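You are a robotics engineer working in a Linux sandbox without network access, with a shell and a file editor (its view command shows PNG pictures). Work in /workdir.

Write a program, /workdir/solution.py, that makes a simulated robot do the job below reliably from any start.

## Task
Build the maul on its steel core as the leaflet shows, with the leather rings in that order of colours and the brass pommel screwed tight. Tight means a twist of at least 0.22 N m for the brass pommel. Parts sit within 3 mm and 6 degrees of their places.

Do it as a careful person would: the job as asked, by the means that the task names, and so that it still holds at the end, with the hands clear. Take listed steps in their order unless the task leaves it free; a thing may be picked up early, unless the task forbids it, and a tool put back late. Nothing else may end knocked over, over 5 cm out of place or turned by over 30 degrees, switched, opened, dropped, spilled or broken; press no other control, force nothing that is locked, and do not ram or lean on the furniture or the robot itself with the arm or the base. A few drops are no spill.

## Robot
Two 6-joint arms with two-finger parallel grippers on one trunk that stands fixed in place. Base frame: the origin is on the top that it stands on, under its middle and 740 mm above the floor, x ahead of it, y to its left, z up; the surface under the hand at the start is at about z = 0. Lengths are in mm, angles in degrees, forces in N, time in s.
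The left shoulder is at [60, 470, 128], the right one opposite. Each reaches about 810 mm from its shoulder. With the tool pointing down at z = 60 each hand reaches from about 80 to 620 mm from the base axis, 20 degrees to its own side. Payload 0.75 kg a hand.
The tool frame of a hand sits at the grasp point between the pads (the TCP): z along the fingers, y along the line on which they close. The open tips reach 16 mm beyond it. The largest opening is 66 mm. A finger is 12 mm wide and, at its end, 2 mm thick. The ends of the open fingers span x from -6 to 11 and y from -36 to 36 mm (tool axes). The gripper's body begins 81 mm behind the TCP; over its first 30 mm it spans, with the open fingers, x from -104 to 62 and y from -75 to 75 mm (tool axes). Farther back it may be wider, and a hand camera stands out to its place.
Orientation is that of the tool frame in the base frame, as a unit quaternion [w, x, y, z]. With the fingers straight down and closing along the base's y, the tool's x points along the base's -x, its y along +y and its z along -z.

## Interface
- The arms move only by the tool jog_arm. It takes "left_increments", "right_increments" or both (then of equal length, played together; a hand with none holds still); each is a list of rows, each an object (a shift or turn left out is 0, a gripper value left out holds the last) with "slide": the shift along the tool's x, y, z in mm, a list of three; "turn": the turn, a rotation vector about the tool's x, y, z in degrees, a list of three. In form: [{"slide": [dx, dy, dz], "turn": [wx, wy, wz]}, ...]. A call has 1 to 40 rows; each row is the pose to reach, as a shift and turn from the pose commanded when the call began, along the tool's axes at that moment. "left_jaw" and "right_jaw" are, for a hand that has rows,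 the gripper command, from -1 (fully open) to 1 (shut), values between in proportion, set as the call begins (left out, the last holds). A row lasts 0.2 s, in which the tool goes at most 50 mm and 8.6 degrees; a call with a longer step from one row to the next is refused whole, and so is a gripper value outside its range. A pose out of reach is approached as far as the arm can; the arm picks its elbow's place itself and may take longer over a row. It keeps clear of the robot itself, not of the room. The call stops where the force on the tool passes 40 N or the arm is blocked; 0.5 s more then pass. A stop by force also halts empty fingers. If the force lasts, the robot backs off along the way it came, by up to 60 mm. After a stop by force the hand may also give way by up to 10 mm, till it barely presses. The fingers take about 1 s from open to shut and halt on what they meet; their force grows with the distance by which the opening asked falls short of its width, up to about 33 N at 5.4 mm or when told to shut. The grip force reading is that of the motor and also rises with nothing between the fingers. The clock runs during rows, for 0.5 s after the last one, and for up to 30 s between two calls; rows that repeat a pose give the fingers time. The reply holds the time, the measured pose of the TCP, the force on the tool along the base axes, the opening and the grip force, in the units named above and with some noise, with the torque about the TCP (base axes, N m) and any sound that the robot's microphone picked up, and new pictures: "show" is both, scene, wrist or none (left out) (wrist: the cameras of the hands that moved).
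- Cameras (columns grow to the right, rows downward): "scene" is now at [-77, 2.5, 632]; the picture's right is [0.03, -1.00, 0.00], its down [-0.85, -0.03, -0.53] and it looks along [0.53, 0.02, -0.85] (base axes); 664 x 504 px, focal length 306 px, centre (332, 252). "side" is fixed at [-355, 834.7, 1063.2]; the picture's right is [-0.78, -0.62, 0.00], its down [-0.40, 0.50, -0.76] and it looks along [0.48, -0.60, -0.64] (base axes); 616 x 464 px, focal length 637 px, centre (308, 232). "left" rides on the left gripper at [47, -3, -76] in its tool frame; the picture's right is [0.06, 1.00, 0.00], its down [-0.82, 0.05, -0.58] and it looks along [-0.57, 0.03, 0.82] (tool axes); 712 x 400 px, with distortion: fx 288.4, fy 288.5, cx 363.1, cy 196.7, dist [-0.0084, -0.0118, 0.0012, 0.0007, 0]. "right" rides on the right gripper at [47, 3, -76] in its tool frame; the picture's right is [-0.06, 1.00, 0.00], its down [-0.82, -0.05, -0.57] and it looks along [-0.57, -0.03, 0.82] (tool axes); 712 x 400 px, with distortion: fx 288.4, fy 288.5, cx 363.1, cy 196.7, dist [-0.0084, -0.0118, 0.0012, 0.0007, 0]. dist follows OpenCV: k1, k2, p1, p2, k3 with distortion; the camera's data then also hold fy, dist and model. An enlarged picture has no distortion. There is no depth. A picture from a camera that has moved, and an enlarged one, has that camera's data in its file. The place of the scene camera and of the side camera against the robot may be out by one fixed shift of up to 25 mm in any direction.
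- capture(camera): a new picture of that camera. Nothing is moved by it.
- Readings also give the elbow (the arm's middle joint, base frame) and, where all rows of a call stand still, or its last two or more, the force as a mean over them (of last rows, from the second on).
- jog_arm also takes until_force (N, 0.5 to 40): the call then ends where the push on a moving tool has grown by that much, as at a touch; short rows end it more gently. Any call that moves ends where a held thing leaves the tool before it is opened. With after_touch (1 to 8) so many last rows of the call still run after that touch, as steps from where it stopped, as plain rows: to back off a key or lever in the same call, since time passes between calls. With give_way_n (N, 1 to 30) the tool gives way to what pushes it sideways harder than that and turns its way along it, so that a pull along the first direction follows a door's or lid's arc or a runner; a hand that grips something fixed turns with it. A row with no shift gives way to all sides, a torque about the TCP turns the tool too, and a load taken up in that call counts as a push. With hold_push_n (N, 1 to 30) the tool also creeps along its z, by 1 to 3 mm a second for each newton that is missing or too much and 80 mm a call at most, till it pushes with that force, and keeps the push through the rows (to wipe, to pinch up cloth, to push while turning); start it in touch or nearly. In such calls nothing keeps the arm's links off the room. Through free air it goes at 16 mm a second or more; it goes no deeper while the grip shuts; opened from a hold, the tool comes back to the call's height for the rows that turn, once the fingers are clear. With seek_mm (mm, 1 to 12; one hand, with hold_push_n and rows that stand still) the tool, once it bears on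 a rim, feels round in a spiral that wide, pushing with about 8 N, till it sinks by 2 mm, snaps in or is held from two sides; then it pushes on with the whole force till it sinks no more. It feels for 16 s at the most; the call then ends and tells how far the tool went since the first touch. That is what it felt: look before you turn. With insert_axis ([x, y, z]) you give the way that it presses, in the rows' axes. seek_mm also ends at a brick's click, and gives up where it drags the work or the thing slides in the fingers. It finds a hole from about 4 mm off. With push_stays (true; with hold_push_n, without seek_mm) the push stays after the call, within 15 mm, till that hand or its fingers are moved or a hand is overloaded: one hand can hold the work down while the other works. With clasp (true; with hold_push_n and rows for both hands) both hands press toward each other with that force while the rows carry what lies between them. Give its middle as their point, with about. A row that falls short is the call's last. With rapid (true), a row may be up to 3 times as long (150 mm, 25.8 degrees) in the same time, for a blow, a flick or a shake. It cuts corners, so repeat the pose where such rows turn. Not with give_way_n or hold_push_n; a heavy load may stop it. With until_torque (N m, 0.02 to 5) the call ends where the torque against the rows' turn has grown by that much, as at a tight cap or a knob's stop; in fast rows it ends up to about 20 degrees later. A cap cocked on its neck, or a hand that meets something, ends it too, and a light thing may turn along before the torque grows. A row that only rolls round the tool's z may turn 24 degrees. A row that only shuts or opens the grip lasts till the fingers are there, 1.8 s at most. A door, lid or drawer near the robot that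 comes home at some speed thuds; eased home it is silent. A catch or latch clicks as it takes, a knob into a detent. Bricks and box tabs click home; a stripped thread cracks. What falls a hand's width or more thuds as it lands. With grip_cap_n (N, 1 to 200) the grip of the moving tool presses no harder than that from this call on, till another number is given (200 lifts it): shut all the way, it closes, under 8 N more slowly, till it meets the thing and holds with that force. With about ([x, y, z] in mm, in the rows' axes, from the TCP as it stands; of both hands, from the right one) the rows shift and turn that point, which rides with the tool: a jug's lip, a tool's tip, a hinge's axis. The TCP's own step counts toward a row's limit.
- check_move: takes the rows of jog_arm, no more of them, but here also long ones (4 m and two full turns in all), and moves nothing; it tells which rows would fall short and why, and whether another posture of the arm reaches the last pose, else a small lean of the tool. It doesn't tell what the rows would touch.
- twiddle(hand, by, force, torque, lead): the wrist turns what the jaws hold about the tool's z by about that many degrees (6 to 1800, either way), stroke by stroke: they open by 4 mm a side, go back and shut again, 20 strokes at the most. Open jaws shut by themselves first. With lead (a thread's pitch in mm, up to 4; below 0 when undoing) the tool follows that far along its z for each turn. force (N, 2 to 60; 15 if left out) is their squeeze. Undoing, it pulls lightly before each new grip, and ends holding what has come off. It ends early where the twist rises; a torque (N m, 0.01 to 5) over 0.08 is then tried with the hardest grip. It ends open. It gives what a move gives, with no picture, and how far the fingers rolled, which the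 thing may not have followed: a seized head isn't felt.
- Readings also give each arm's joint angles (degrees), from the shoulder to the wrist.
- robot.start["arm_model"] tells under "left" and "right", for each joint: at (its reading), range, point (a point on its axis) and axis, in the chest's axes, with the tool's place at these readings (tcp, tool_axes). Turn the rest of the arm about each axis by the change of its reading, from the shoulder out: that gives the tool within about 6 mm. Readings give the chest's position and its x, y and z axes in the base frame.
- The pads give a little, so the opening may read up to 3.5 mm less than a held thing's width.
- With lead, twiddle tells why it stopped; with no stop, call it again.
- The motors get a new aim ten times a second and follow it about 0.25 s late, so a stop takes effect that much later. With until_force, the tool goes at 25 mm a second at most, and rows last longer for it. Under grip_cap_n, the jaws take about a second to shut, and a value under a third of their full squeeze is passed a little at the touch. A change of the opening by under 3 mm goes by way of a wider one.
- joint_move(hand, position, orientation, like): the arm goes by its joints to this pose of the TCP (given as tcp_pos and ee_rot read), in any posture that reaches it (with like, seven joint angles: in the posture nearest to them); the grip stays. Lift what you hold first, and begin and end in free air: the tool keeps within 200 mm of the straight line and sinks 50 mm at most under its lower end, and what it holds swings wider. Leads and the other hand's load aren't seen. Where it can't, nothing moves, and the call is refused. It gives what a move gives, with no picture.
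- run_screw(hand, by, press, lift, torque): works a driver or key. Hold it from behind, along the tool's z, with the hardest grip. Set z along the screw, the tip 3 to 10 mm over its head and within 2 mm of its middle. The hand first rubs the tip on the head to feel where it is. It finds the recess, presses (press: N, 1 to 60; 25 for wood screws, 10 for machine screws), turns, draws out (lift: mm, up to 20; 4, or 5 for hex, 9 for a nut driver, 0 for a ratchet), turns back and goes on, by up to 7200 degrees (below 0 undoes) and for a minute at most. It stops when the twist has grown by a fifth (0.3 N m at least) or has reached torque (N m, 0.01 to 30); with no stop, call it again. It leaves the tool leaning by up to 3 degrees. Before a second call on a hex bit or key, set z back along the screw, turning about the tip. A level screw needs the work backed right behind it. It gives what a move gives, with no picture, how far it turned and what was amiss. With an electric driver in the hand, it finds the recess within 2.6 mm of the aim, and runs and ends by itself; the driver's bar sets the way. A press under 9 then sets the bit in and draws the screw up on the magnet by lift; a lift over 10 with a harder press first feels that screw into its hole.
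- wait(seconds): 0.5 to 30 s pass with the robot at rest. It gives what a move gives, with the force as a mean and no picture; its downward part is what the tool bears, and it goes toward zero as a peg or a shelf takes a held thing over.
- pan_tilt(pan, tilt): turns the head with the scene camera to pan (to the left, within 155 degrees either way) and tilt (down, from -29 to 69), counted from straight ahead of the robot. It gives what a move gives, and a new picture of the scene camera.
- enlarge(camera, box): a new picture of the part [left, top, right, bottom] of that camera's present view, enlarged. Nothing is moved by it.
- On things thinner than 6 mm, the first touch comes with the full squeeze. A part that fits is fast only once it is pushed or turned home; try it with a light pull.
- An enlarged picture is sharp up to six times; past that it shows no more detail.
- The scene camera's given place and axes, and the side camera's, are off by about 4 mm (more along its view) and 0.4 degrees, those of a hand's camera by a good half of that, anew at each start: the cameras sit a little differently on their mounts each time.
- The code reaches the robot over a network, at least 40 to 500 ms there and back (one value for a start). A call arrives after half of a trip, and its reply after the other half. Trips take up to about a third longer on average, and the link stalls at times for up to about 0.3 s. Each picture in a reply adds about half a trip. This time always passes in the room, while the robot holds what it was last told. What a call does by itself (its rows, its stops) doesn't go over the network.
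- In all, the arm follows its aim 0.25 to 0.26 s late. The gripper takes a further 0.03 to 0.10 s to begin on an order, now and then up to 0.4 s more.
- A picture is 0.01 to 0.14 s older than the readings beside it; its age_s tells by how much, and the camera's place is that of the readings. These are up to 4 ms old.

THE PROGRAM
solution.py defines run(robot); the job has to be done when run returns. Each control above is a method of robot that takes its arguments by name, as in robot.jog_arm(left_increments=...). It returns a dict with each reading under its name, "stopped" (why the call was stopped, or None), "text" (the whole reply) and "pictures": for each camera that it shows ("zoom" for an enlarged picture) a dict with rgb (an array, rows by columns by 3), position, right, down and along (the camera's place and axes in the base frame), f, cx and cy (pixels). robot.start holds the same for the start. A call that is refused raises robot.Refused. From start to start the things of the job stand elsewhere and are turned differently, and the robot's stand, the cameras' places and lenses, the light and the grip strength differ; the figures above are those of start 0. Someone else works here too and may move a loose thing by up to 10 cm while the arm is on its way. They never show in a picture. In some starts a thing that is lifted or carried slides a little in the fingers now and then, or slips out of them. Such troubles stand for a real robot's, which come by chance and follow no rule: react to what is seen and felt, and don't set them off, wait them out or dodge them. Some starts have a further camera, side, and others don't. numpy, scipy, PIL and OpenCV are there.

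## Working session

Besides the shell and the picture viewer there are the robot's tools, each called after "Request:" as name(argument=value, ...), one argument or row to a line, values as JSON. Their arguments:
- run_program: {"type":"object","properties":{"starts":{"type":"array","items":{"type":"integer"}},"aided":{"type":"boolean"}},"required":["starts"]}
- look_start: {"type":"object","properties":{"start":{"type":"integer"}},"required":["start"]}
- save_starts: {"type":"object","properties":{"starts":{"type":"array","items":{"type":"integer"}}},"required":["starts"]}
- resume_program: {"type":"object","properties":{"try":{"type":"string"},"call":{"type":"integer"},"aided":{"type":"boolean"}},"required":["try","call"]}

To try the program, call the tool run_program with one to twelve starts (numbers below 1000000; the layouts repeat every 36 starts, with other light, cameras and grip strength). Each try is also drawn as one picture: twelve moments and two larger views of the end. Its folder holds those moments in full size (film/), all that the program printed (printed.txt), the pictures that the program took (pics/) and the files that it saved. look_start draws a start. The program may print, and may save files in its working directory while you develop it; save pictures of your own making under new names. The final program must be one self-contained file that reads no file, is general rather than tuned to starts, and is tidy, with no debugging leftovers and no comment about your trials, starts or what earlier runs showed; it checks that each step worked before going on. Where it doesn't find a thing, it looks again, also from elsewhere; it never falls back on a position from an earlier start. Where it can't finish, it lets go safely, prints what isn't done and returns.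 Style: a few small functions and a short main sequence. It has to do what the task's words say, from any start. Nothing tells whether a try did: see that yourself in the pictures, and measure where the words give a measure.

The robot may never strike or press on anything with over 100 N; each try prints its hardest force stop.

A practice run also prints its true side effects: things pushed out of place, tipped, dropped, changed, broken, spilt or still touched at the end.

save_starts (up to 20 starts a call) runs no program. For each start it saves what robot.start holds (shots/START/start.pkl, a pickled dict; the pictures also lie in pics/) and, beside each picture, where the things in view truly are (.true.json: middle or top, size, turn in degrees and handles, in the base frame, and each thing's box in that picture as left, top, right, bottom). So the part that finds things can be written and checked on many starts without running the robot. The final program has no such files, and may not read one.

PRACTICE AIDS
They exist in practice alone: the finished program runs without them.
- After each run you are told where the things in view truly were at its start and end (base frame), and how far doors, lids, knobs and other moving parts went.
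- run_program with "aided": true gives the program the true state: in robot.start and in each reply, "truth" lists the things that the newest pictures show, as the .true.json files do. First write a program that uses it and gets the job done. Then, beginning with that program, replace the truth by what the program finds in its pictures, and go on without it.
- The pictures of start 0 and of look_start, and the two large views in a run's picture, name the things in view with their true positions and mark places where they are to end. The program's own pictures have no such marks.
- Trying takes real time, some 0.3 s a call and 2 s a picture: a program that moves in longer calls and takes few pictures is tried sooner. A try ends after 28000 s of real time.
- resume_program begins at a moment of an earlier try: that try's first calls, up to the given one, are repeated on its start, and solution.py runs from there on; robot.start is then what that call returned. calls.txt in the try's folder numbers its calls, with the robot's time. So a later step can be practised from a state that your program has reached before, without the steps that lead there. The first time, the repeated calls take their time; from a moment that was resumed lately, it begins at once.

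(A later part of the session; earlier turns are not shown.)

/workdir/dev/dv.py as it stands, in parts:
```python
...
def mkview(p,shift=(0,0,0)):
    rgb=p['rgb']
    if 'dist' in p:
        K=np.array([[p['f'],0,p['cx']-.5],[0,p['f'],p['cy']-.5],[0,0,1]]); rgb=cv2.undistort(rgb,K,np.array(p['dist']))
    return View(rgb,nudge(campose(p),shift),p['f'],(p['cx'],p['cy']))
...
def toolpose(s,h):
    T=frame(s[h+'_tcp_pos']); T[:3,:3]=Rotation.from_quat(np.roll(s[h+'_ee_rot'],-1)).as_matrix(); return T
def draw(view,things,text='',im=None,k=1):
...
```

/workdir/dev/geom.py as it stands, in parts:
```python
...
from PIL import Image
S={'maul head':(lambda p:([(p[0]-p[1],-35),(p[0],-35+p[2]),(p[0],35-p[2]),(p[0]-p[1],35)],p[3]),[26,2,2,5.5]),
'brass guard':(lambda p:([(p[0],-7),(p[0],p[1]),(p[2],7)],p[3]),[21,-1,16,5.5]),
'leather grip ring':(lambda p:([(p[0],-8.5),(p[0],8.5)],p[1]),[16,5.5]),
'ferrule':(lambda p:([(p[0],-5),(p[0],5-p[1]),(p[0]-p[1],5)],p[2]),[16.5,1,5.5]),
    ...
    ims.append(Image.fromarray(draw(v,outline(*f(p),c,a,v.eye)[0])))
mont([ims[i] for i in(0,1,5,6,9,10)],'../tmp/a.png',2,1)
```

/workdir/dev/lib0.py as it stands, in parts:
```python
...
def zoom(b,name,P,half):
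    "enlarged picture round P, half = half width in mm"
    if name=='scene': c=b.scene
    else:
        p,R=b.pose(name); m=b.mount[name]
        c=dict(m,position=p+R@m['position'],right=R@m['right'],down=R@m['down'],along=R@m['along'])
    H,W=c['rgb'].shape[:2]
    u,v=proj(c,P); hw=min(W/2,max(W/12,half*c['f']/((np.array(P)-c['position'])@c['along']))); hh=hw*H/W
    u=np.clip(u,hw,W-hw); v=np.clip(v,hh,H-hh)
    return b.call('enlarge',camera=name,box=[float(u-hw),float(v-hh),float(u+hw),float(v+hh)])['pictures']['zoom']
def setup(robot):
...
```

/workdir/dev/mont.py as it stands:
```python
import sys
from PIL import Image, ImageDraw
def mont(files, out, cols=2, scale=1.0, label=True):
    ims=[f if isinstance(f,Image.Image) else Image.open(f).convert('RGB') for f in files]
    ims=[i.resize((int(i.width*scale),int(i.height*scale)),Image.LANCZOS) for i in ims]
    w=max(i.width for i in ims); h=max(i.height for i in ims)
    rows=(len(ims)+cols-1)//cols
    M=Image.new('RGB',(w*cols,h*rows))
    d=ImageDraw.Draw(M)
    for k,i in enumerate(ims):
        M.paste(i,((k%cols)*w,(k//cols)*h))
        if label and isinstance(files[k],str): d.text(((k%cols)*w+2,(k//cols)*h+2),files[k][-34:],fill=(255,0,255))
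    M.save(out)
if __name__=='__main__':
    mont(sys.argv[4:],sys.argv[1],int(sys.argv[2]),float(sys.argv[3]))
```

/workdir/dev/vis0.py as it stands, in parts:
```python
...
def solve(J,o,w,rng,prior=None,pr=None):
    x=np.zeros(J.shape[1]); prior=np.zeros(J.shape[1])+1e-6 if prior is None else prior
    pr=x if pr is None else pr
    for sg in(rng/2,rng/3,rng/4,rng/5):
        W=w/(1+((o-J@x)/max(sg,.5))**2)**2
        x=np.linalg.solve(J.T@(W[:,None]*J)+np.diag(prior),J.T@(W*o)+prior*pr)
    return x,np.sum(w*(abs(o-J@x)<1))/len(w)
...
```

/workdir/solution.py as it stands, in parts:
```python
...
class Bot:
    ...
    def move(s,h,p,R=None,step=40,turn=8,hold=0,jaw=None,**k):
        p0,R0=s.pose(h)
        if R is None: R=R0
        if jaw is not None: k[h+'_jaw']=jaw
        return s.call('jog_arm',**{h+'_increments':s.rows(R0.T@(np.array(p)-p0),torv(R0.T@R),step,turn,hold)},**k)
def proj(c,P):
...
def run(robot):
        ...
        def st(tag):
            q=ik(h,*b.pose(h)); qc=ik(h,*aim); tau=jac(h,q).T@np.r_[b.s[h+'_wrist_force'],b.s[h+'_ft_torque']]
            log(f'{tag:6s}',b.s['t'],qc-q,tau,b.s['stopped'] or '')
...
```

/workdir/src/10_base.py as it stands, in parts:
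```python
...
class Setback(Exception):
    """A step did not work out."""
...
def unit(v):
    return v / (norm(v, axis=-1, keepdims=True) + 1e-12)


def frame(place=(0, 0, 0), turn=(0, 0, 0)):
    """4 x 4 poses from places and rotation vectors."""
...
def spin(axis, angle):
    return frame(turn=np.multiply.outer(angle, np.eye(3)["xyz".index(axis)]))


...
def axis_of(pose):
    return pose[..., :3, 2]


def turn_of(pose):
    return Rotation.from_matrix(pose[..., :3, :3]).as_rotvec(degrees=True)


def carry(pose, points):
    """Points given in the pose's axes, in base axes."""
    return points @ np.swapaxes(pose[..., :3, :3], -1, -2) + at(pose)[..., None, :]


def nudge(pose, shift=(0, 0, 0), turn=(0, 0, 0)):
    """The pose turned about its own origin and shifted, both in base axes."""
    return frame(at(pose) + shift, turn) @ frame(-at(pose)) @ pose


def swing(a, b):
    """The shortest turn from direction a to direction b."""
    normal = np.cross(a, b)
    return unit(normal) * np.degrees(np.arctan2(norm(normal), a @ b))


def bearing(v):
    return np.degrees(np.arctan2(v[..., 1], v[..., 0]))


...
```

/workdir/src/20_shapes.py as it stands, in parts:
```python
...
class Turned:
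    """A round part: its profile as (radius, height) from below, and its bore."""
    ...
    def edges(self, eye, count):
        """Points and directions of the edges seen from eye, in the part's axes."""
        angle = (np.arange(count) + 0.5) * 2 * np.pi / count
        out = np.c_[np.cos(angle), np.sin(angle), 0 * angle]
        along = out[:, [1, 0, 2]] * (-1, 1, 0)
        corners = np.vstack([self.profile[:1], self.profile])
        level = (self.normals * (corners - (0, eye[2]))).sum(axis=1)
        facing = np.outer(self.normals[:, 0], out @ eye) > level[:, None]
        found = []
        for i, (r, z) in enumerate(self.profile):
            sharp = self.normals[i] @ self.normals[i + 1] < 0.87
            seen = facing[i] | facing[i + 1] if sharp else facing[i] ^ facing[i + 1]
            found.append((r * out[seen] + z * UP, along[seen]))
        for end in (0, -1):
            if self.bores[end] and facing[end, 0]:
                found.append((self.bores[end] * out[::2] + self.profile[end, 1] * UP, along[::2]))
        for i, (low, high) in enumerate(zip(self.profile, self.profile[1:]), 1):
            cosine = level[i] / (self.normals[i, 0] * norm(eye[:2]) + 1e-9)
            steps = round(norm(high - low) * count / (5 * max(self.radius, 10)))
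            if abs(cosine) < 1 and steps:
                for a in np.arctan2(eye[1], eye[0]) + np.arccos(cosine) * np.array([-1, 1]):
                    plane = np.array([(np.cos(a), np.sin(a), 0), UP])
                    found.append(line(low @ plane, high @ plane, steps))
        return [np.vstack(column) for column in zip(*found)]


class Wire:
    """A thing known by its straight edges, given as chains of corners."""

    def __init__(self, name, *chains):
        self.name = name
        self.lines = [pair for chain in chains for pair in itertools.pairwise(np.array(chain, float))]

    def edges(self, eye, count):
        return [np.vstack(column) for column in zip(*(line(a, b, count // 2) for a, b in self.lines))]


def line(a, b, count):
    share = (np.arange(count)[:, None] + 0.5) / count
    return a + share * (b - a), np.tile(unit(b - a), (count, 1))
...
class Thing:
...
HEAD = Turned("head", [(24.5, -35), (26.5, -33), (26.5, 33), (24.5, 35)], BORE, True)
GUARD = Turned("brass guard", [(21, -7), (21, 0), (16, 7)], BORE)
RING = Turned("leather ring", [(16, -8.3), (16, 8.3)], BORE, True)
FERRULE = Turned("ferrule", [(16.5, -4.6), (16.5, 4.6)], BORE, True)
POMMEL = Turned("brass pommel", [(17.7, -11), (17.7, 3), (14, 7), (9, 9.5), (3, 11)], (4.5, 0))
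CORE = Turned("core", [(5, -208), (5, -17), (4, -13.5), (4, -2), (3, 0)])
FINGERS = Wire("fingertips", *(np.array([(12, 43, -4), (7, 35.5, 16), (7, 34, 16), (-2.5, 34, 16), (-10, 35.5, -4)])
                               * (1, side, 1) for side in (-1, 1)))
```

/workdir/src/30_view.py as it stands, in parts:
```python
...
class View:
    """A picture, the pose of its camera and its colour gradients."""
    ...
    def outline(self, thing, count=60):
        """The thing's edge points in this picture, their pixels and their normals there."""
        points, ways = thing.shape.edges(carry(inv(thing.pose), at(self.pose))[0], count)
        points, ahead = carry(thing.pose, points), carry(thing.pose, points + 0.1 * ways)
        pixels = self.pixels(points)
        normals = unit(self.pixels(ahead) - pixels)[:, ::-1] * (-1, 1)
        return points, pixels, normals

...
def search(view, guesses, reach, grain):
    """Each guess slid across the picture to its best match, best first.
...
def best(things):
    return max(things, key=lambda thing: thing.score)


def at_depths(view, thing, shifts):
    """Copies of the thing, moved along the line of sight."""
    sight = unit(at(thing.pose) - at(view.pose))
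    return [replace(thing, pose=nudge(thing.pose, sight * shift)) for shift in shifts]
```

View /workdir/tmp/a.png

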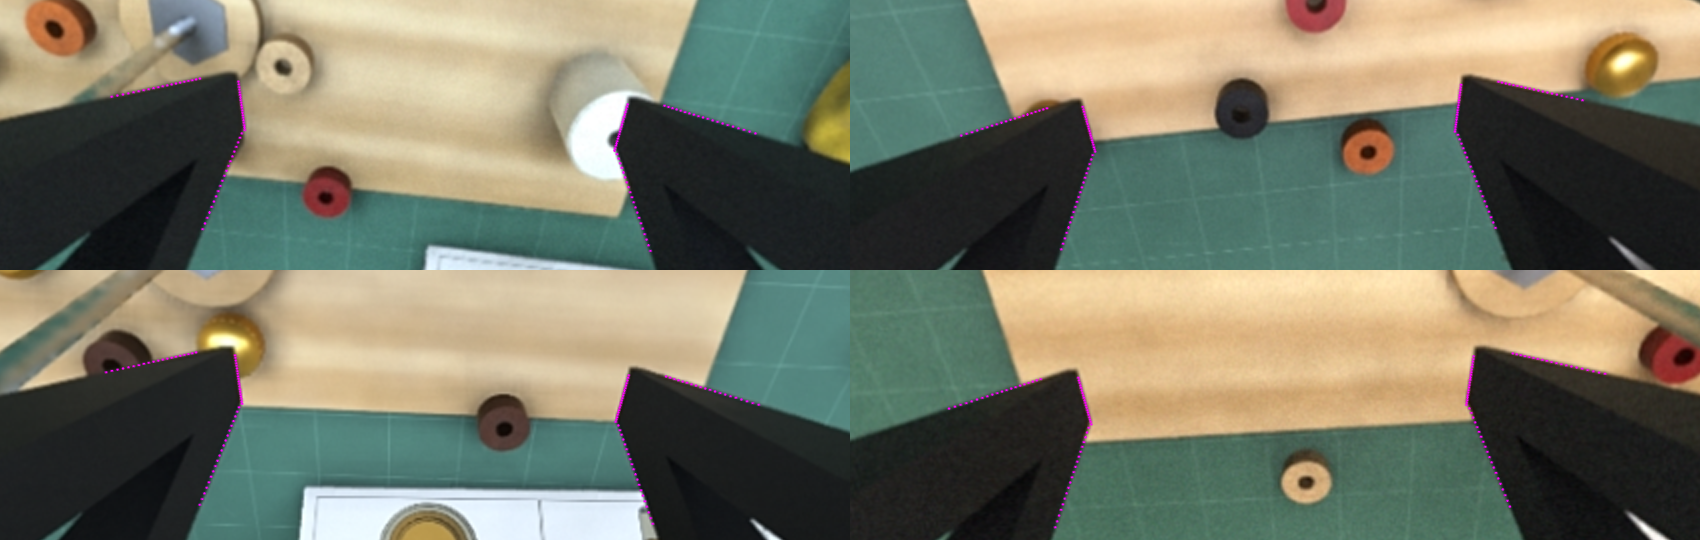

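```bash
cd /workdir/src && python3 - <<'EOF'
s=open('20_shapes.py').read()
i=s.index('FINGERS =')
s=s[:i]+'''FINGER_EDGES = [(12, 44.5, -4), (7, 39.3, 16)], [(7, 33.2, 16), (-2, 33.2, 16), (-10, 35.7, -4)]
FINGERS = Wire("fingertips", *(np.multiply(chain, (1, side, 1)) for chain in FINGER_EDGES for side in (-1, 1)))
'''
open('20_shapes.py','w').write(s)
EOF
cat > 40_arm.py <<'EOF'


# -------------------------------------------------------------------- arms

UPPER_ARM, FOREARM, WRIST_TO_TCP, ELBOW_KINK = 305.9, 300.0, 199.75, 11.23


def arm_pose(shoulder, joints):
    """The tool's pose at these joint angles."""
    q = np.moveaxis(joints, -1, 0)
    return (frame(shoulder) @ spin("z", q[0]) @ spin("y", q[1] + ELBOW_KINK) @ frame(UPPER_ARM * UP)
            @ spin("y", q[2] - ELBOW_KINK) @ frame(FOREARM * UP)
            @ spin("z", q[3]) @ spin("y", q[4]) @ spin("z", q[5]) @ frame(WRIST_TO_TCP * UP))


def arm_joints(shoulder, pose):
    """The joint angles for this tool pose, elbow up; beyond its reach the arm is straight."""
    wrist = at(pose) - WRIST_TO_TCP * axis_of(pose) - shoulder
    cosine = ((wrist ** 2).sum(axis=-1) - UPPER_ARM ** 2 - FOREARM ** 2) / (2 * UPPER_ARM * FOREARM)
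    bend = np.arccos(np.clip(cosine, -1, 1))
    lean = (np.arctan2(norm(wrist[..., :2], axis=-1), wrist[..., 2])
            - np.arctan2(FOREARM * np.sin(bend), UPPER_ARM + FOREARM * np.cos(bend)))
    rest = inv(spin("z", bearing(wrist)) @ spin("y", np.degrees(lean + bend))) @ pose
    return np.stack([bearing(wrist), np.degrees(lean) - ELBOW_KINK, np.degrees(bend) + ELBOW_KINK,
                     bearing(axis_of(rest)), np.degrees(np.arccos(np.clip(rest[..., 2, 2], -1, 1))),
                     bearing(rest[..., 2, :2] * (-1, 1))], axis=-1)
EOF
cd ../dev; cat > t1.py <<'EOF'
from dv import *
from scipy.optimize import least_squares
SH={'left':np.array([60,470,128.]),'right':np.array([60,-470,128.])}
SHP={'maul head':HEAD,'brass guard':GUARD,'leather grip ring':RING,'ferrule':FERRULE,'brass pommel':POMMEL}
d0=pickle.load(open('../shots/3/start.pkl','rb'))
T,core,D=pickle.load(open('../runs/004_start3/data.pkl','rb'))
ims=[]
for h in('left','right'):
    v=mkview(d0['pictures'][h]); v.pose=inv(toolpose(d0,h))@v.pose
    f=best(fit([v],g,(5,5,5,.3,.3,.3),(4,3,2,2)) for g in search(v,at_depths(v,Thing(FINGERS,np.eye(4)),(-6,-4,-2,0,2,4,6)),9,.6)[:2])
    print(h,'mount',at(f.pose))
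    obs=[]
    for d in D:
        tag=d['tag']
        if d['hand']!=h or tag.startswith('tipscene') or tag.startswith('tipwide') or tag=='near0' or (tag.startswith('wide') and tag!='wide0'): continue
        Tr=toolpose(d['s'],h); v=mkview(d['cam']); v.pose=Tr@inv(f.pose)@inv(Tr)@v.pose
        if tag=='wide0': print(v.focal,v.centre)
        th=Thing(CORE,frame([core[0],core[1],231])) if tag.startswith('tip') else Thing(SHP[T[int(tag[4:])]['name']],frame(T[int(tag[4:])]['centre']))
        g0=replace(th,pose=nudge(th.pose,(0,0,0),-3.5*Tr[:3,1]))
        r=best(fit([v],g) for g in search(v,at_depths(v,g0,range(-10,21,5)),25,.7)[:3])
        q=arm_joints(SH[h],Tr); assert abs(arm_pose(SH[h],q)-Tr).max()<1e-6
        print(tag,th.shape.name,q,at(r.pose)-at(th.pose),np.degrees(axis_of(r.pose)[:2]),round(r.score,2))
        ims.append(draw(v,[r]))
        obs.append((q,inv(Tr)@r.pose,at(th.pose),th.shape is not POMMEL))
    def torques(q):
        def U(q):
            Tt=arm_pose(SH[h],q); w=at(Tt)-200*axis_of(Tt); e=306*np.cos(np.radians(q[1]+11.2))
            return .9*(at(Tt)-110*axis_of(Tt))[2]+.4*w[2]+.9*e
        return np.array([(U(q+e*.1)-U(q))/np.radians(.1) for e in np.eye(6)])/100
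    for nm in('off','off+flex','off+flex+shift'):
        def res(x):
            R=[]
            for q,rel,P,w in obs:
                Tt=arm_pose(SH[h],q+x[:6]-('flex' in nm)*torques(q)*np.r_[0,x[6:10],0])@rel
                R+=[np.r_[at(Tt)-P+('shift' in nm)*x[10:],w*np.degrees(axis_of(Tt)[:2])*2]]
            return np.r_[np.ravel(R),x*.05]
        r=least_squares(res,np.zeros(13),loss='soft_l1'); print(nm,np.round(r.x,2).tolist(),np.sqrt((r.fun[:-13].reshape(-1,5)**2).mean(0)))
mont(ims,'../tmp/a.png',4,.6)
EOF
python3 t1.py
```

```text
left mount [-2.5  0.6  2.6]
257.9 [362.7 196.7]
wide0 head [-47.3  -7.7 125.7   0.   30.9   0.6] [-3.1 -8.  10. ] [-3.2  2.6] 0.7
near3 leather ring [-45.6  34.4  77.6   0.   37.4  -0.5] [-3.8 -5.8  8.9] [-3.3  2.5] 0.83
near5 leather ring [-45.1  15.  105.   -0.4  28.1   0.8] [-2.9 -6.1  9.4] [-3.2  2.3] 0.76
near7 leather ring [-58.4   3.8 122.6  -0.1  21.3   0.1] [-4.7 -7.2  8.8] [-2.9  2.7] 0.77
near8 ferrule [-43.6 -20.2 150.4  -1.2  18.8   1.2] [-4.3 -3.2 10.6] [-3.4  2.4] 0.65
tip25 core [-56.8  22.5  52.5  -0.5  78.4   0.4] [ 19.2 -54.3 -21.1] [-4.7  7.1] 0.43
tip35 core [-57.3  18.5  68.5   0.5  60.3  -0.5] [ 10.3 -38.6  18.2] [-6.1  8.9] 0.39
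tip50 core [-57.4   7.9  87.    0.4  34.6  -0.6] [ -3.3 -12.7   6.8] [-3.1  3.7] 0.77
off [2.26, 1.96, -3.5, -4.85, 6.45, 7.31, 0.0, 0.0, 0.0, 0.0, 0.0, 0.0, 0.0] [ 5.2 18.7 11.7  1.9  5.4]
off+flex [2.28, 3.25, -9.91, -5.11, 7.28, 7.66, -0.23, 1.86, 6.09, -3.51, 0.0, 0.0, 0.0] [ 4.7 17.9 12.4  1.6  5.1]
off+flex+shift [-2.13, -3.41, -13.48, 1.63, 23.18, -4.63, 0.19, 1.59, 10.99, -19.79, 19.85, 10.39, -47.64] [ 5.5  4.3 13.1  2.3  3.9]
right mount [ 0.1 -0.9 -0.6]
near1 brass guard [ 55.6 -12.5 143.4   0.5  18.8  -0.9] [-6.3  4.4  6.7] [-2.2 -0.4] 0.65
near2 leather ring [ 51.  -28.4 158.1   0.6  19.5  -0.4] [-4.7  3.8  6.3] [-2.7 -0.4] 0.81
near4 leather ring [ 63.6  12.  111.6  -0.2  25.6   0.1] [-7.5  6.3  5.3] [-2.5 -1.1] 0.82
near6 leather ring [37.8 25.6 93.3  0.  30.4 -0. ] [-5.5  4.8  5.2] [-2.9 -0.1] 0.79
near9 brass pommel [ 69.2   3.9 124.6   0.6  19.7  -1.1] [-8.1  4.5  8.1] [-3.5 -3.3] 0.64
tip25 core [57.7 25.8 47.  -0.  80.9  0.3] [ 1.  15.1 25.5] [-2.9 -4.2] 0.32
tip35 core [57.7 20.  66.2 -0.1 60.7  0.1] [ 8.8 28.5 23.2] [3.6 5.9] 0.27
tip50 core [57.8  9.6 84.9  0.3 35.4 -0.2] [-8.9  3.1 28. ] [-4.7 -5.5] 0.38
off [-1.61, 1.66, -1.31, 2.39, 2.14, -0.82, 0.0, 0.0, 0.0, 0.0, 0.0, 0.0, 0.0] [6.5 9.5 9.3 4.9 6.2]
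off+flex [-1.47, 3.53, -16.8, 1.56, 8.16, 0.45, -0.43, 4.47, 1.54, -15.77, 0.0, 0.0, 0.0] [5.  6.7 4.3 5.5 6.7]
off+flex+shift [-0.44, 1.92, -14.64, 1.3, 6.8, 1.06, -0.26, 3.79, -0.49, -10.23, 6.96, -3.74, -6.29] [4.6 6.3 4.2 5.3 6.6]
```

```bash
cd /workdir/src && python3 - <<'EOF'
s=open('20_shapes.py').read()
s=s.replace('''CORE = Turned("core", [(5, -208), (5, -17), (4, -13.5), (4, -2), (3, 0)])''','''TIP_PROFILE = [(5, -17), (4, -13.5), (4, -2), (3, 0)]
CORE = Turned("core", [(5, -208)] + TIP_PROFILE)
TIP = Turned("core's tip", [(5, -35)] + TIP_PROFILE)''')
open('20_shapes.py','w').write(s)
EOF
cd ../dev; python3 - <<'EOF'
s=open('t1.py').read()
s=s.replace("th=Thing(CORE,","th=Thing(TIP,").replace("25,.7)[:3])","25,.5)[:3])\n        if r.shape is TIP: r=fit([v],replace(r,shape=CORE))")
open('t1.py','w').write(s)
EOF
time python3 t1.py | grep -v near
```

```text
left mount [-2.5  0.6  2.6]
257.9 [362.7 196.7]
wide0 head [-47.3  -7.7 125.7   0.   30.9   0.6] [-3.1 -8.  10. ] [-3.2  2.6] 0.7
tip25 core's tip [-56.8  22.5  52.5  -0.5  78.4   0.4] [ -3.4 -14.9   2.6] [-2.   2.2] 0.9
tip35 core's tip [-57.3  18.5  68.5   0.5  60.3  -0.5] [ -5.7 -11.6   4.6] [-2.1  2. ] 0.84
tip50 core's tip [-57.4   7.9  87.    0.4  34.6  -0.6] [ -3.3 -12.6   6.8] [-3.   3.6] 0.77
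off [0.68, 1.67, -2.87, 0.99, 5.14, -3.07, 0.0, 0.0, 0.0, 0.0, 0.0, 0.0, 0.0] [1.3 3.4 4.  0.5 1.2]
off+flex [0.72, 3.32, -3.15, 0.68, 2.38, -2.45, -0.24, 0.11, -7.46, 5.53, 0.0, 0.0, 0.0] [1.2 2.9 2.7 0.8 0.8]
off+flex+shift [-0.04, -2.15, 1.27, 1.25, 3.38, -3.55, 0.17, -0.82, -9.0, 7.97, 10.44, -4.5, -15.4] [0.6 0.6 1.5 0.8 0.9]
right mount [ 0.1 -0.9 -0.6]
tip25 core's tip [57.7 25.8 47.  -0.  80.9  0.3] [-3.3  7.9  0.8] [-2.1  0.1] 0.86
tip35 core's tip [57.7 20.  66.2 -0.1 60.7  0.1] [-5.3  7.4  2.4] [-2.5 -0.3] 0.82
tip50 core's tip [57.8  9.6 84.9  0.3 35.4 -0.2] [-5.8  8.3  3.7] [-2.8 -0.5] 0.77
off [-1.57, 0.77, -1.13, 1.92, 2.26, 0.25, 0.0, 0.0, 0.0, 0.0, 0.0, 0.0, 0.0] [1.5 2.  3.1 0.5 0.6]
off+flex [-1.56, 2.17, -1.51, 1.98, 1.25, 0.04, -0.19, 0.09, 0.83, 2.11, 0.0, 0.0, 0.0] [1.6 1.8 1.5 0.6 0.8]
off+flex+shift [-0.77, -0.73, 1.35, 1.31, 1.19, 1.2, 0.07, -0.69, 1.24, 5.14, 6.35, 0.1, -8.85] [0.4 0.6 0.9 0.5 0.4]
real	0m28.269s
user	0m28.260s
sys	0m0.247s
```

```bash
cd /workdir/src && python3 - <<'EOF'
s=open('20_shapes.py').read()
s=s.replace('''        return [np.vstack(column) for column in zip(*found)]

''','''        return [np.vstack(column) for column in zip(*found)]

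    def distance(self, points):
        beside = np.hypot(points[..., 0], points[..., 1]) - self.radius
        beyond = np.maximum(points[..., 2] - self.half, self.profile[0, 1] - points[..., 2])
        return np.where((beside > 0) & (beyond > 0), np.hypot(beside, beyond), np.maximum(beside, beyond))

''',1)
s=s.replace('''    def __init__(self, name, *chains):
        self.name = name
''','''    def __init__(self, name, *chains, box=None):
        self.name, self.box = name, box
''')
s=s.replace('''for a, b in self.lines))]
''','''for a, b in self.lines))]

    def distance(self, points):
        return np.maximum(self.box[0] - points, points - self.box[1]).max(axis=-1)
''')
s+='''BOARD = Wire("board", [(-110, -300, 0), (110, -300, 0), (110, 300, 0), (-110, 300, 0), (-110, -300, 0)],
             box=np.array([(-110, -300, -12), (110, 300, 0)]))
BOARD_TOP, SEAT, TIP_HEIGHT = 12, 23, 231


def column(place, radius, top):
    return Thing(Turned("column", [(radius, -top), (radius, 0)]), frame((place[0], place[1], top)))
'''
open('20_shapes.py','w').write(s)
EOF
cat > 42_hand.py <<'EOF'


JOINT_RANGE = np.array([(-150, -60, 30, -140, 12, -165), (150, 65, 168, 140, 120, 165)])
FRICTION = np.array([0.13, 0.8, 0.45, 0.2, 0.25, 0.2])  # by how much a moving joint trails its aim
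DROOP = np.array([0, 0.2, 0, 0, 2.3, 0])
OPEN, PAD = 66, np.array([2.5, 0, 4])


def grid(xs, ys, zs):
    return np.array(list(itertools.product(xs, ys, zs)), float)


def hand_hull(opening):
    """Points on the skin of a hand, in its tool axes."""
    parts = [grid((-24, 0, 24), np.linspace(-77, 77, 9), (-80, -108)),
             grid((-35, 0, 35), (-35, 0, 35), (-130, -160, -190, -220)),
             grid((44, 64), (-11, 11), (-94, -80)), grid([55], (-11, 11), [-71])]
    parts += [grid([x], (-22, 0, 22), [z]) for x, z in
              ((-36, -84), (-42, -112), (-60, -112), (-78, -102), (-97, -90), (-112, -118), (-75, -140))]
    for back in (0, 8, 16, 28, 41, 56, 71, 86):
        wide, outer = min(6 + 0.31 * back, 28), opening / 2 + min(3 + 0.35 * back, 26)
        inner = opening / 2 + 0.1 * back
        parts.append(grid(PAD[0] + np.array([-wide, 0, wide]), (-outer, -inner, inner, outer), [16 - back]))
    return np.vstack(parts)


def camera_pose(picture):
    pose = np.eye(4)
    pose[:3] = np.transpose([picture[key] for key in ("right", "down", "along", "position")])
    return pose


class Rig:
    """The robot and its newest readings."""

    def __init__(self, robot):
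        self.robot, self.readings = robot, dict(robot.start)

    def call(self, control, **arguments):
        reply = getattr(self.robot, control)(**arguments)
        self.readings.update(reply)
        return reply

    def close_up(self, camera, pose, fix, point, radius):
        """An enlarged view of all within radius of the point. fix takes the camera's given pose to its true one."""
        lens = self.robot.start["pictures"][camera]
        size = np.array(lens["rgb"].shape[1::-1])
        local = carry(inv(fix @ pose), point)[0]
        half = size / 2 * np.clip(2 * radius * lens["f"] / abs(local[2]) / size[1], 1 / 6, 1)
        middle = np.clip((lens["cx"], lens["cy"]) + lens["f"] * local[:2] / local[2], half, size - half)
        zoom = self.call("enlarge", camera=camera, box=np.r_[middle - half, middle + half].tolist())["pictures"]["zoom"]
        return View(zoom["rgb"], fix @ camera_pose(zoom), zoom["f"], (zoom["cx"], zoom["cy"]))


class Hand:
    """One arm. Its joints truly stand off their readings by sag, which it learns from what it sees."""

    def __init__(self, rig, side):
        self.rig, self.side, self.sign = rig, side, 1 if side == "left" else -1
        self.shoulder = np.add(rig.readings["chest position"], rig.readings["arm_model"][side]["point"][1])
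        self.sag, self.opening = DROOP, OPEN
        self.lead, self.way = np.array([-FRICTION, FRICTION]), np.zeros(6, int)
        self.aim = self.read_pose()
        self.lens = inv(self.aim) @ camera_pose(rig.readings["pictures"][side])
        self.lens_fix = np.eye(4)

    def reading(self, name):
        return np.array(self.rig.readings[f"{self.side}_{name}"])

    def read_pose(self):
        joints = np.delete(self.reading("joint angles"), 2) * (-self.sign, 1, 1, -self.sign, 1, -self.sign)
        pose = arm_pose(self.shoulder, joints)
        return nudge(pose, self.reading("tcp_pos") - at(pose))

    def joints(self, pose=None):
        return self.joints(self.read_pose()) + self.sag if pose is None else arm_joints(self.shoulder, pose)

    def pose(self, joints=None):
        return arm_pose(self.shoulder, self.joints() if joints is None else joints)

    def look(self, point, radius):
        read = self.read_pose()
        return self.rig.close_up(self.side, read @ self.lens, self.pose() @ self.lens_fix @ inv(read), point, radius)

    def play(self, path, opening=None, **options):
        """Runs through these joint angles, each joint aimed ahead by its friction."""
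        aims, last = [self.aim], self.joints()
        for joints in path:
            self.way = np.where(abs(joints - last) > 0.04, joints > last, self.way)
            last = np.where(abs(joints - last) > 0.04, joints, last)
            step = inv(aims[-1]) @ self.pose(joints - self.sag + self.lead[self.way, range(6)])
            count = int(max(norm(at(step)) / 49, norm(turn_of(step)) / 8.3)) + 1
            aims += [aims[-1] @ frame(at(step) * k / count, turn_of(step) * k / count) for k in range(1, count + 1)]
        if opening is not None:
            self.opening, options[f"{self.side}_jaw"] = opening, float(1 - 2 * opening / OPEN)
        for first in range(1, len(aims), 40):
            steps = inv(self.aim) @ np.array(aims[first:first + 40])
            rows = [{"slide": at(step).tolist(), "turn": turn_of(step).tolist()} for step in steps]
            stopped = self.rig.call("jog_arm", **{f"{self.side}_increments": rows}, **options)["stopped"]
            if stopped:
                self.aim = self.pose(self.joints() - self.sag + self.lead.mean(axis=0))
                return stopped
            self.aim = self.aim @ steps[-1]

    def straight(self, goal, step):
        """Joint angles along the straight way to the goal, slowing toward its end."""
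        start = self.pose()
        shift, turn = at(goal) - at(start), turn_of(goal @ inv(start))
        count = int(max(norm(shift), 5 * norm(turn)) / step) + 1
        shares = np.minimum(np.arange(1, count + 2) / (count + 0.4), 1)
        return self.joints(nudge(start, np.outer(shares, shift), np.outer(shares, turn)))

    def slide(self, goal, step=15, **options):
        return self.play(self.straight(goal, step), **options)

    def settle(self, goal, within=0.6, step=10):
        """Goes to the goal, correcting the aim until the readings say that it is there."""
        if self.slide(goal, step):
            return False
        joints, lead = self.joints(goal), self.lead.copy()
        for _ in range(8):
            if norm(at(goal) - at(self.pose())) < within:
                return True
            self.lead[self.way, range(6)] += np.clip(joints - self.joints(), -0.6, 0.6)
            self.play([joints])
        near = norm(at(goal) - at(self.pose())) < 3 * within
        self.lead = self.lead if near else lead
        return near

    def grip(self, opening, **options):
        """Opens or shuts the fingers where the hand is. Returns the width between them."""
        self.opening, options[f"{self.side}_jaw"] = opening, float(1 - 2 * opening / OPEN)
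        self.rig.call("jog_arm", **{f"{self.side}_increments": [{"slide": [0, 0, 0]}]}, **options)
        return float(self.reading("gripper_width"))

    def clearance(self, joints, hull, obstacles):
        """How far the hand and forearm stay from all obstacles; below 0 also where a joint is out of range."""
        poses = self.pose(joints)
        elbow = frame(self.shoulder) @ spin("z", joints[..., 0]) @ spin("y", joints[..., 1] + ELBOW_KINK)
        elbow, wrist = carry(elbow, UPPER_ARM * UP[None]), carry(poses, -WRIST_TO_TCP * UP[None])
        points = np.concatenate([carry(poses, hull), wrist + np.linspace(0, 1, 12)[:, None] * (elbow - wrist)], -2)
        margins = np.r_[np.clip(0.08 * (16 - hull[:, 2]), 0, 12), [45] * 12]
        gaps = points[..., 2]
        for thing in obstacles:
            gaps = np.minimum(gaps, thing.shape.distance((points - at(thing.pose)) @ thing.pose[:3, :3]))
        in_range = ((joints > JOINT_RANGE[0]) & (joints < JOINT_RANGE[1])).all(axis=-1)
        return np.where(in_range, (gaps - margins).min(axis=-1), -99)

    def travel(self, goal, obstacles, hull=None, **options):
        """Goes to the goal by the shortest detour that keeps clear of the obstacles."""
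        hull = hand_hull(OPEN) if hull is None else hull
        start, end = self.joints(), self.joints(goal)
        rng = np.random.default_rng(0)
        vias = (start + rng.uniform(0, 1, (400, 1)) * (end - start)
                + rng.normal(0, (12, 15, 15, 8, 15, 8), (400, 6)) * np.linspace(0, 2, 400)[:, None])
        choice = (-np.inf, None)
        for via in vias[self.clearance(vias, hull, obstacles) > 0][:120]:
            path = np.vstack([self.by_joints(start, via), self.by_joints(via, end)])
            gaps = self.clearance(np.clip(path, *JOINT_RANGE + [[0.1], [-0.1]]), hull, obstacles)
            rise = 3 * np.arange(len(path))
            spare = (gaps - np.minimum(20, np.minimum(gaps[0] + rise, gaps[-1] + rise[::-1]))).min()
            choice = max(choice, (spare, path), key=lambda entry: entry[0])
            if spare > -2:
                break
        if choice[0] < -12:
            raise Setback(f"the {self.side} hand finds no clear way")
        path = choice[1]
        return self.play([path[0], *path[2:-2:2], *path[-2:]], **options)

    def by_joints(self, start, end):
        poses = self.pose(np.linspace(start, end, 6))
        steps = inv(poses[:-1]) @ poses[1:]
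        count = int(5 * max(norm(at(steps), axis=1).max() / 18, norm(turn_of(steps), axis=1).max() / 3.6)) + 1
        return np.linspace(start, end, count + 1)[1:]
EOF
cat > 60_work.py <<'EOF'


# ---------------------------------------------------------------- handling

FINGERTIP_HEIGHT = {HEAD: 5, GUARD: -5.3, RING: -5, FERRULE: -3.3, POMMEL: -8}  # above the part's middle
LEAN = 35  # between the fingers and the axis of the part, so that the core passes by the hand


def hold_for(shape, lean):
    """The tool's pose in the axes of the part that it holds."""
    height = FINGERTIP_HEIGHT[shape] + 12 * np.cos(np.radians(lean)) + 6 * np.sin(np.radians(lean))
    return frame(height * UP) @ spin("y", 180 - lean) @ frame(-PAD)


def opening_for(shape):
    return min(OPEN, 2 * shape.radius + 18)


def backed_off(pose, distance):
    return nudge(pose, distance * unit(UP - axis_of(pose)))


def over_core(bench, hand, height, swivel=0):
    """An upright frame on the core's axis, its x pointing away from the hand's shoulder."""
    return frame((*bench.tip[:2], height)) @ spin("z", bearing(bench.tip - hand.shoulder) + swivel)


def watch_pose(bench, hand):
    return frame(bench.tip) @ spin("z", -75 * hand.sign) @ frame((-200, 0, 45)) @ spin("y", 140)


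def find_fingers(hand):
    """Corrects the place of the hand's camera by where it shows the open fingertips."""
    view = hand.look(carry(hand.pose(), 12 * UP)[0], 32)
    guesses = at_depths(view, Thing(FINGERS, hand.pose()), range(-8, 9, 2))
    found = best(fit([view], guess, (5, 5, 5, 0.1, 0.1, 0.1)) for guess in search(view, guesses, 10, 0.6)[:2])
    if found.score < 0.5:
        raise Setback(f"the {hand.side} camera does not show its fingertips")
    hand.lens_fix = inv(found.pose) @ hand.pose()


def learn_sag(hand, seen, true, tilt_doubt=0.5):
    """Corrects the hand's sag so that what it has seen comes to lie where it truly is."""
    held = inv(hand.pose()) @ seen
    upward = np.sign(axis_of(seen) @ axis_of(true))
    spread, noise = np.diag([1, 1, 1, 2, 2, 2]), np.diag([0.01] * 3 + [tilt_doubt ** 2] * 3)
    for _ in range(2):
        poses = hand.pose(hand.joints() + np.vstack([np.zeros(6), 0.1 * np.eye(6)])) @ held
        misses = np.c_[at(true) - at(poses), np.degrees(upward * axis_of(true) - axis_of(poses))]
        rates = 10 * (misses[0] - misses[1:]).T
        hand.sag = hand.sag + spread @ rates.T @ np.linalg.solve(rates @ spread @ rates.T + noise, misses[0])


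def tilts(thing, view, angles):
    return [replace(thing, pose=nudge(thing.pose, turn=a * view.pose[:3, 0] + b * np.cross(view.pose[:3, 0], axis_of(thing.pose))))
            for a in angles for b in angles]


def sight_core(bench, hand, reach):
    view = hand.look(bench.tip - 15 * UP, reach + 25)
    guesses = [g for tip in tilts(Thing(TIP, frame(bench.tip)), view, (-3, 0, 3))
               for g in at_depths(view, tip, np.linspace(-reach, reach, 7) * 0.7)]
    tip = best(fit([view], guess, (20, 20, 20, 2, 2, 2), (4, 3, 2, 2)) for guess in search(view, guesses, reach, 0.5)[:4])
    return tip, view


def plan_grasp(bench, part):
    """The hand and the tool pose that take the part best."""
    shape, options = part.shape, []
    hull = hand_hull(opening_for(shape))
    for hand, lean, flip in itertools.product(bench.hands, (LEAN, 25, 45, 15, 55, 65), (0, 180)[:1 + shape.either_way]):
        if options and -abs(lean - LEAN) / 5 + 4 < max(option[0] for option in options):
            continue
        goals = part.pose @ spin("x", flip) @ spin("z", np.arange(0, 360, 10)) @ hold_for(shape, lean)
        goals = goals[axis_of(goals)[:, 2] < -0.4]
        above = over_core(bench, hand, TIP_HEIGHT + 25 + shape.half) @ hold_for(shape, lean)
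        if not len(goals) or hand.joints(above)[2] < JOINT_RANGE[0, 2] + 8:
            continue
        joints = hand.joints(np.array([backed_off(goals, distance) for distance in (0, 15, 45)]))
        gaps = hand.clearance(joints, hull, bench.obstacles(hand)).min(axis=0)
        room = hand.clearance(joints, hull[hull[:, 2] < -20], bench.obstacles(hand)).min(axis=0)
        strain = abs(joints[0, :, 3]) / 25 + abs(joints[0, :, 5]) / 60 + np.maximum(25 - joints[0, :, 4], 0) / 3
        merit = np.minimum(room, 12) / 3 - strain - abs(lean - LEAN) / 5 + 10 * np.minimum(gaps - 1, 0)
        options.append((merit.max(), hand, goals[merit.argmax()], gaps[merit.argmax()]))
    _, hand, goal, gap = max(options, key=lambda option: option[0], default=(0, None, None, -99))
    if gap < -3:
        raise Setback(f"no hand can take the {shape.name} where it lies")
    return hand, goal


def sight_part(hand, part, reach):
    view = hand.look(at(part.pose), np.hypot(part.shape.radius, part.shape.half) + reach)
    guesses = [g for thing in tilts(part, view, (-4, 0, 4)) for g in at_depths(view, thing, np.linspace(-reach, reach, 7) * 0.7)]
    return best(fit([view], guess) for guess in search(view, guesses, reach, 0.7)[:4])


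def pick(bench, part):
    hand, goal = plan_grasp(bench, part)
    hand.sag = hand.table_sag
    hand.travel(backed_off(goal, 45), bench.obstacles(hand), opening=opening_for(part.shape))
    for reach, distance in ((20, 12), (6, 0)):
        seen = sight_part(hand, part, reach)
        if seen.score < 0.3:
            raise Setback(f"the {part.shape.name} is not where it was")
        learn_sag(hand, seen.pose, part.pose, 3 if part.shape is POMMEL else 1)
        hand.settle(backed_off(goal, distance), 0.8 + distance / 5)
    hand.table_sag = hand.sag
    held = replace(part, pose=inv(hand.pose()) @ part.pose)
    width = hand.grip(0)
    hand.slide(backed_off(goal, 45))
    bench.parts.remove(part)
    return hand, held


def upright_hold(held):
    """The tool's pose in the axes of the held part: z away from the fingertips, x the way that they lean."""
    z = -axis_of(held) * np.sign(held[2, 2] + held[0, 2])
    x = unit(np.cross((0, 1, 0), z))
    pose = frame(at(held))
    pose[:3, :3] = np.transpose([x, np.cross(z, x), z])
    return inv(pose)


def load_hull(held):
    rim = carry(spin("z", np.arange(0, 360, 30)), grid([held.shape.radius], [0], np.linspace(-1, 1, 4) * held.shape.half))
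    return np.vstack([hand_hull(2 * held.shape.radius), carry(held.pose, rim.reshape(-1, 3))])
EOF
cat > ../dev/aid.py <<'EOF'


import pickle, time
np.set_printoptions(precision=1, suppress=True, linewidth=220)
def log(*a):
    with open('log.txt','a') as f: print(*a,file=f)
def save(view,things,text):
    im=view.rgb.copy()
    for t,col in zip(things,itertools.cycle([(255,0,255),(0,255,255),(255,255,0)])):
        for u,v in view.outline(t,40)[1]:
            if 0<=u<im.shape[1]-1 and 0<=v<im.shape[0]-1: cv2.circle(im,(int(u*16),int(v*16)),12,col,-1,cv2.LINE_AA,4)
    cv2.putText(im,text,(3,30),0,.6,(0,0,0),3); cv2.putText(im,text,(3,30),0,.6,(255,255,0),1)
    save.n=getattr(save,'n',0)+1; cv2.imwrite(f'd{save.n:03d}.jpg',im[...,::-1])
SHP={'maul head':HEAD,'brass guard':GUARD,'leather grip ring':RING,'ferrule':FERRULE,'brass pommel':POMMEL}
class Bench:
    def __init__(self,robot):
        self.rig=Rig(robot); self.hands=[Hand(self.rig,s) for s in('left','right')]
        tr=robot.start['truth']
        c=[t for t in tr if t['name']=='maul core'][0]['centre']; self.tip=np.array([c[0],c[1],231.])
        self.parts=[Thing(SHP[t['name']],frame(t['centre'])) for t in tr if t['name'] in SHP]
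        self.top=SEAT
    def obstacles(self,hand):
        return [Thing(BOARD,frame((*self.tip[:2],12))),column(self.tip,43,23),column(self.tip,5,231),column(self.tip,27,min(self.top,107)),column(self.tip,17,self.top),column((0,0),55,700)]+self.parts
EOF
cat > ../dev/e1.py <<'EOF'
def run(robot):
    b=Bench(robot); rig=b.rig; V=[]
    oc=rig.call
    def call(c,**k):
        r=oc(c,**k)
        if c=='jog_arm':
            h=[x for x in b.hands if x.side+'_increments' in k][0]
            log('   ',r['t'],h.side,len(k[h.side+'_increments']),at(h.pose()),h.reading('wrist_force'),h.reading('gripper_width'),h.reading('finger_force'),r['stopped'] or '',[x for x in r['text'].split('\n') if 'sound' in x] or '')
        return r
    rig.call=call
    ocu=rig.close_up
    def cu(*a):
        v=ocu(*a); V.append((a[0],v.rgb,v.pose,v.focal,v.centre,rig.readings['truth'])); cu.last=v; return v
    rig.close_up=cu
    global sight_part
    osp=sight_part
    def sight_part(hand,part,reach):
        r=osp(hand,part,reach); log('sight',len(V)-1,part.shape.name,at(r.pose)-at(part.pose),swing(axis_of(part.pose),axis_of(r.pose)),round(r.score,2)); save(cu.last,[r],'sight'); return r
    try:
        for h in b.hands:
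            find_fingers(h); log('lens',at(h.lens_fix))
            h.travel(watch_pose(b,h),b.obstacles(h))
        for h in b.hands:
            h.travel(over_core(b,h,TIP_HEIGHT+35)@hold_for(RING,LEAN),b.obstacles(h))
            t,v=sight_core(b,h,25); log('core',at(t.pose)-b.tip,swing(UP,axis_of(t.pose)),t.score); save(v,[t],'core'); learn_sag(h,t.pose,frame(b.tip)); log('sag',h.sag)
            h.core_sag=h.table_sag=h.sag
            h.travel(watch_pose(b,h),b.obstacles(h))
            t,v=sight_core(b,h,25); log('watch',at(t.pose)-b.tip,swing(UP,axis_of(t.pose)),t.score); save(v,[t],'watch'); learn_sag(h,t.pose,frame(b.tip)); h.watch_sag=h.sag
        P=list(b.parts)
        for part in [P[0],P[1],P[2],P[8],P[9]]:
            log('PICK',part.shape.name)
            h,held=pick(b,part); o=[x for x in b.hands if x is not h][0]; s=part.shape
            h.sag=h.core_sag
            goal=over_core(b,h,TIP_HEIGHT+20+s.half)@upright_hold(held.pose)
            h.travel(nudge(goal,5*UP),b.obstacles(h),load_hull(held)); h.settle(goal)
            now=replace(held,pose=h.pose()@held.pose)
            a=sight_part(h,now,8); w=sight_part(o,now,15)
            log('truth',[t for t in rig.readings['truth'] if t['centre'][2]>150],at(now.pose))
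            t,v=sight_core(b,o,10); log('watch',at(t.pose)-b.tip,swing(UP,axis_of(t.pose)),t.score); save(v,[t],'watch')
            if s is not HEAD: t,v=sight_core(b,h,8); log('own',at(t.pose)-b.tip,swing(UP,axis_of(t.pose)),t.score); save(v,[t],'own')
            if s is POMMEL: break
            tc=np.array([t for t in rig.readings['truth'] if t['centre'][2]>150][0]['centre'])
            learn_sag(h,a.pose,nudge(a.pose,tc-at(a.pose)))
            held=replace(held,pose=inv(h.pose())@nudge(a.pose,tc-at(a.pose)))
            G=upright_hold(held.pose)
            h.settle(over_core(b,h,TIP_HEIGHT+4+s.half)@G)
            low=max(b.top+s.half+1,118-G[2,3])
            h.slide(over_core(b,h,TIP_HEIGHT-15+s.half)@G,4,until_force=25)
            save(o.look(b.tip,50),[],'in')
            h.slide(over_core(b,h,low)@G,10)
            save(o.look(np.r_[b.tip[:2],low+30],110),[],'low'); log('truth',[t for t in rig.readings['truth'] if norm(t['centre'][:2]-b.tip[:2])<30])
            h.grip(opening_for(s)); b.top+=2*s.half
            h.slide(over_core(b,h,low)@frame((-70,0,20))@G)
            h.sag=h.watch_sag
            h.travel(watch_pose(b,h),b.obstacles(h))
    finally: pickle.dump(V,open('views.pkl','wb'))
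EOF
cat /workdir/src/*.py ../dev/aid.py ../dev/e1.py > ../solution.py
```

```text
(no output)
```

Request:
run_program(
  starts=[3],
  aided=true,
)

```text
start 3: the program crashed; ended at 18 s after 12 calls; force stops 0; side effects: none; picture: runs/007_start3/film.png
truly, at the start (base frame, mm): maul head middle [345.0, 162.0, 47.0], turned 45.0 degrees; brass guard middle [254.0, -188.0, 19.0], turned 121.0 degrees; leather grip ring middle [228.0, -259.0, 9.0], turned -119.0 degrees; leather grip ring middle [492.0, 27.0, 9.0], turned -17.0 degrees; leather grip ring middle [281.0, -29.0, 21.0], turned 68.0 degrees; leather grip ring middle [428.0, 97.0, 21.0], turned -132.0 degrees; leather grip ring middle [507.0, -119.0, 9.0], turned 115.0 degrees; leather grip ring middle [298.0, 89.0, 21.0], turned 147.0 degrees; ferrule middle [283.0, 253.0, 17.0], turned -126.0 degrees; brass pommel middle [215.0, -59.0, 11.0], turned 9.0 degrees; maul core middle [360.0, 5.0, 122.0], turned -90.0 degrees; maul kit board middle [360.0, 5.0, 12.0], turned -90.0 degrees; leaflet middle [612.0, 288.0, 133.0], turned -92.0 degrees; polishing cloth middle [354.0, 483.0, 15.0], its own corners [[396.0, 429.0, 1.0], [434.0, 554.0, 1.0], [428.0, 555.0, 1.0], [255.0, 512.0, 1.0]], 36% lying open
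truly, at the end (base frame, mm): maul head middle [345.0, 162.0, 47.0], turned 45.0 degrees; brass guard middle [254.0, -188.0, 19.0], turned 121.0 degrees; leather grip ring middle [228.0, -259.0, 9.0], turned -119.0 degrees; leather grip ring middle [492.0, 27.0, 9.0], turned -17.0 degrees; leather grip ring middle [281.0, -29.0, 21.0], turned 68.0 degrees; leather grip ring middle [428.0, 97.0, 21.0], turned -132.0 degrees; leather grip ring middle [507.0, -119.0, 9.0], turned 115.0 degrees; leather grip ring middle [298.0, 89.0, 21.0], turned 147.0 degrees; ferrule middle [283.0, 253.0, 17.0], turned -126.0 degrees; brass pommel middle [215.0, -59.0, 11.0], turned 9.0 degrees; maul core middle [360.0, 5.0, 122.0], turned -90.0 degrees; maul kit board middle [360.0, 5.0, 12.0], turned -90.0 degrees; leaflet middle [612.0, 288.0, 133.0], turned -92.0 degrees; polishing cloth middle [354.0, 483.0, 15.0], its own corners [[396.0, 429.0, 1.0], [434.0, 554.0, 1.0], [428.0, 555.0, 1.0], [255.0, 512.0, 1.0]], 36% lying open; polishing cloth middle [381.0, -499.0, 15.0], its own corners [[456.0, -494.0, 1.0], [381.0, -450.0, 8.0], [242.0, -444.0, 1.0], [408.0, -573.0, 1.0]], 32% lying open
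Traceback (most recent call last):
  File "solution.py", line 657, in run
    h,held=pick(b,part); o=[x for x in b.hands if x is not h][0]; s=part.shape
           ~~~~^^^^^^^^
  File "solution.py", line 574, in pick
    hand, goal = plan_grasp(bench, part)
                 ~~~~~~~~~~^^^^^^^^^^^^^
  File "solution.py", line 555, in plan_grasp
    joints = hand.joints(np.array([backed_off(goals, distance) for distance in (0, 15, 45)]))
  File "solution.py", line 378, in joints
    return self.joints(self.read_pose()) + self.sag if pose is None else arm_joints(self.shoulder, pose)
                                                                         ~~~~~~~~~~^^^^^^^^^^^^^^^^^^^^^
  File "solution.py", line 299, in arm_joints
    rest = inv(spin("z", bearing(wrist)) @ spin("y", np.degrees(lean + bend))) @ pose
               ~~~~^^^^^^^^^^^^^^^^^^^^^
  File "solution.py", line 39, in spin
    return frame(turn=np.multiply.outer(angle, np.eye(3)["xyz".index(axis)]))
  File "solution.py", line 33, in frame
    pose[..., :3, :3] = Rotation.from_rotvec(turn.copy(), degrees=True).as_matrix()
                        ~~~~~~~~~~~~~~~~~~~~^^^^^^^^^^^^^^^^^^^^^^^^^^^
  File "scipy/spatial/transform/_rotation.pyx", line 1280, in scipy.spatial.transform._rotation.Rotation.from_rotvec
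ValueError: Expected `rot_vec` to have shape (3,) or (N, 3), got (3, 36, 3)
```

```bash
cd /workdir; cat runs/007_*/log.txt | cut -c1-420
```

```text
lens [ 2.7 -0.5 -3.1]
    4.0 left 15 [307.8 199.1 274.5] [11.1 -8.   6.2] 66.0 0.2  
lens [0.  0.9 0.3]
    7.9 right 15 [ 308.1 -189.4  275. ] [10.5  7.7  7.2] 66.0 0.1  
    10.2 left 8 [358.4   6.4 276.9] [ -9.8  16.7 -10.3] 66.0 0.1  
core [-8.2 -6.  -2.4] [ 2.8  0.5 -0. ] 0.8072653
sag [ 1.4 -1.5  2.8 -0.7 -0.6 -0.5]
    12.7 left 7 [308.9 197.8 275.8] [10.8 -8.8  4.8] 66.0 0.2  
watch [10.6 -2.   4.8] [ 3.  -0.8  0. ] 0.6113128
    15.3 right 8 [359.2   4.  277.3] [-11.7 -17.9 -12.5] 66.0 0.1  
core [-8.1  0.3 -4.7] [ 0.9 -2.8  0. ] 0.72629833
sag [-1.2  2.2 -4.3  1.   5.5  1.8]
    18.1 right 8 [ 307.9 -188.9  277.1] [10.3  8.5  4.9] 66.0 0.1  
watch [ 2.3 21.1  2.5] [-1.9  1.5  0. ] 0.6383741
PICK head
```

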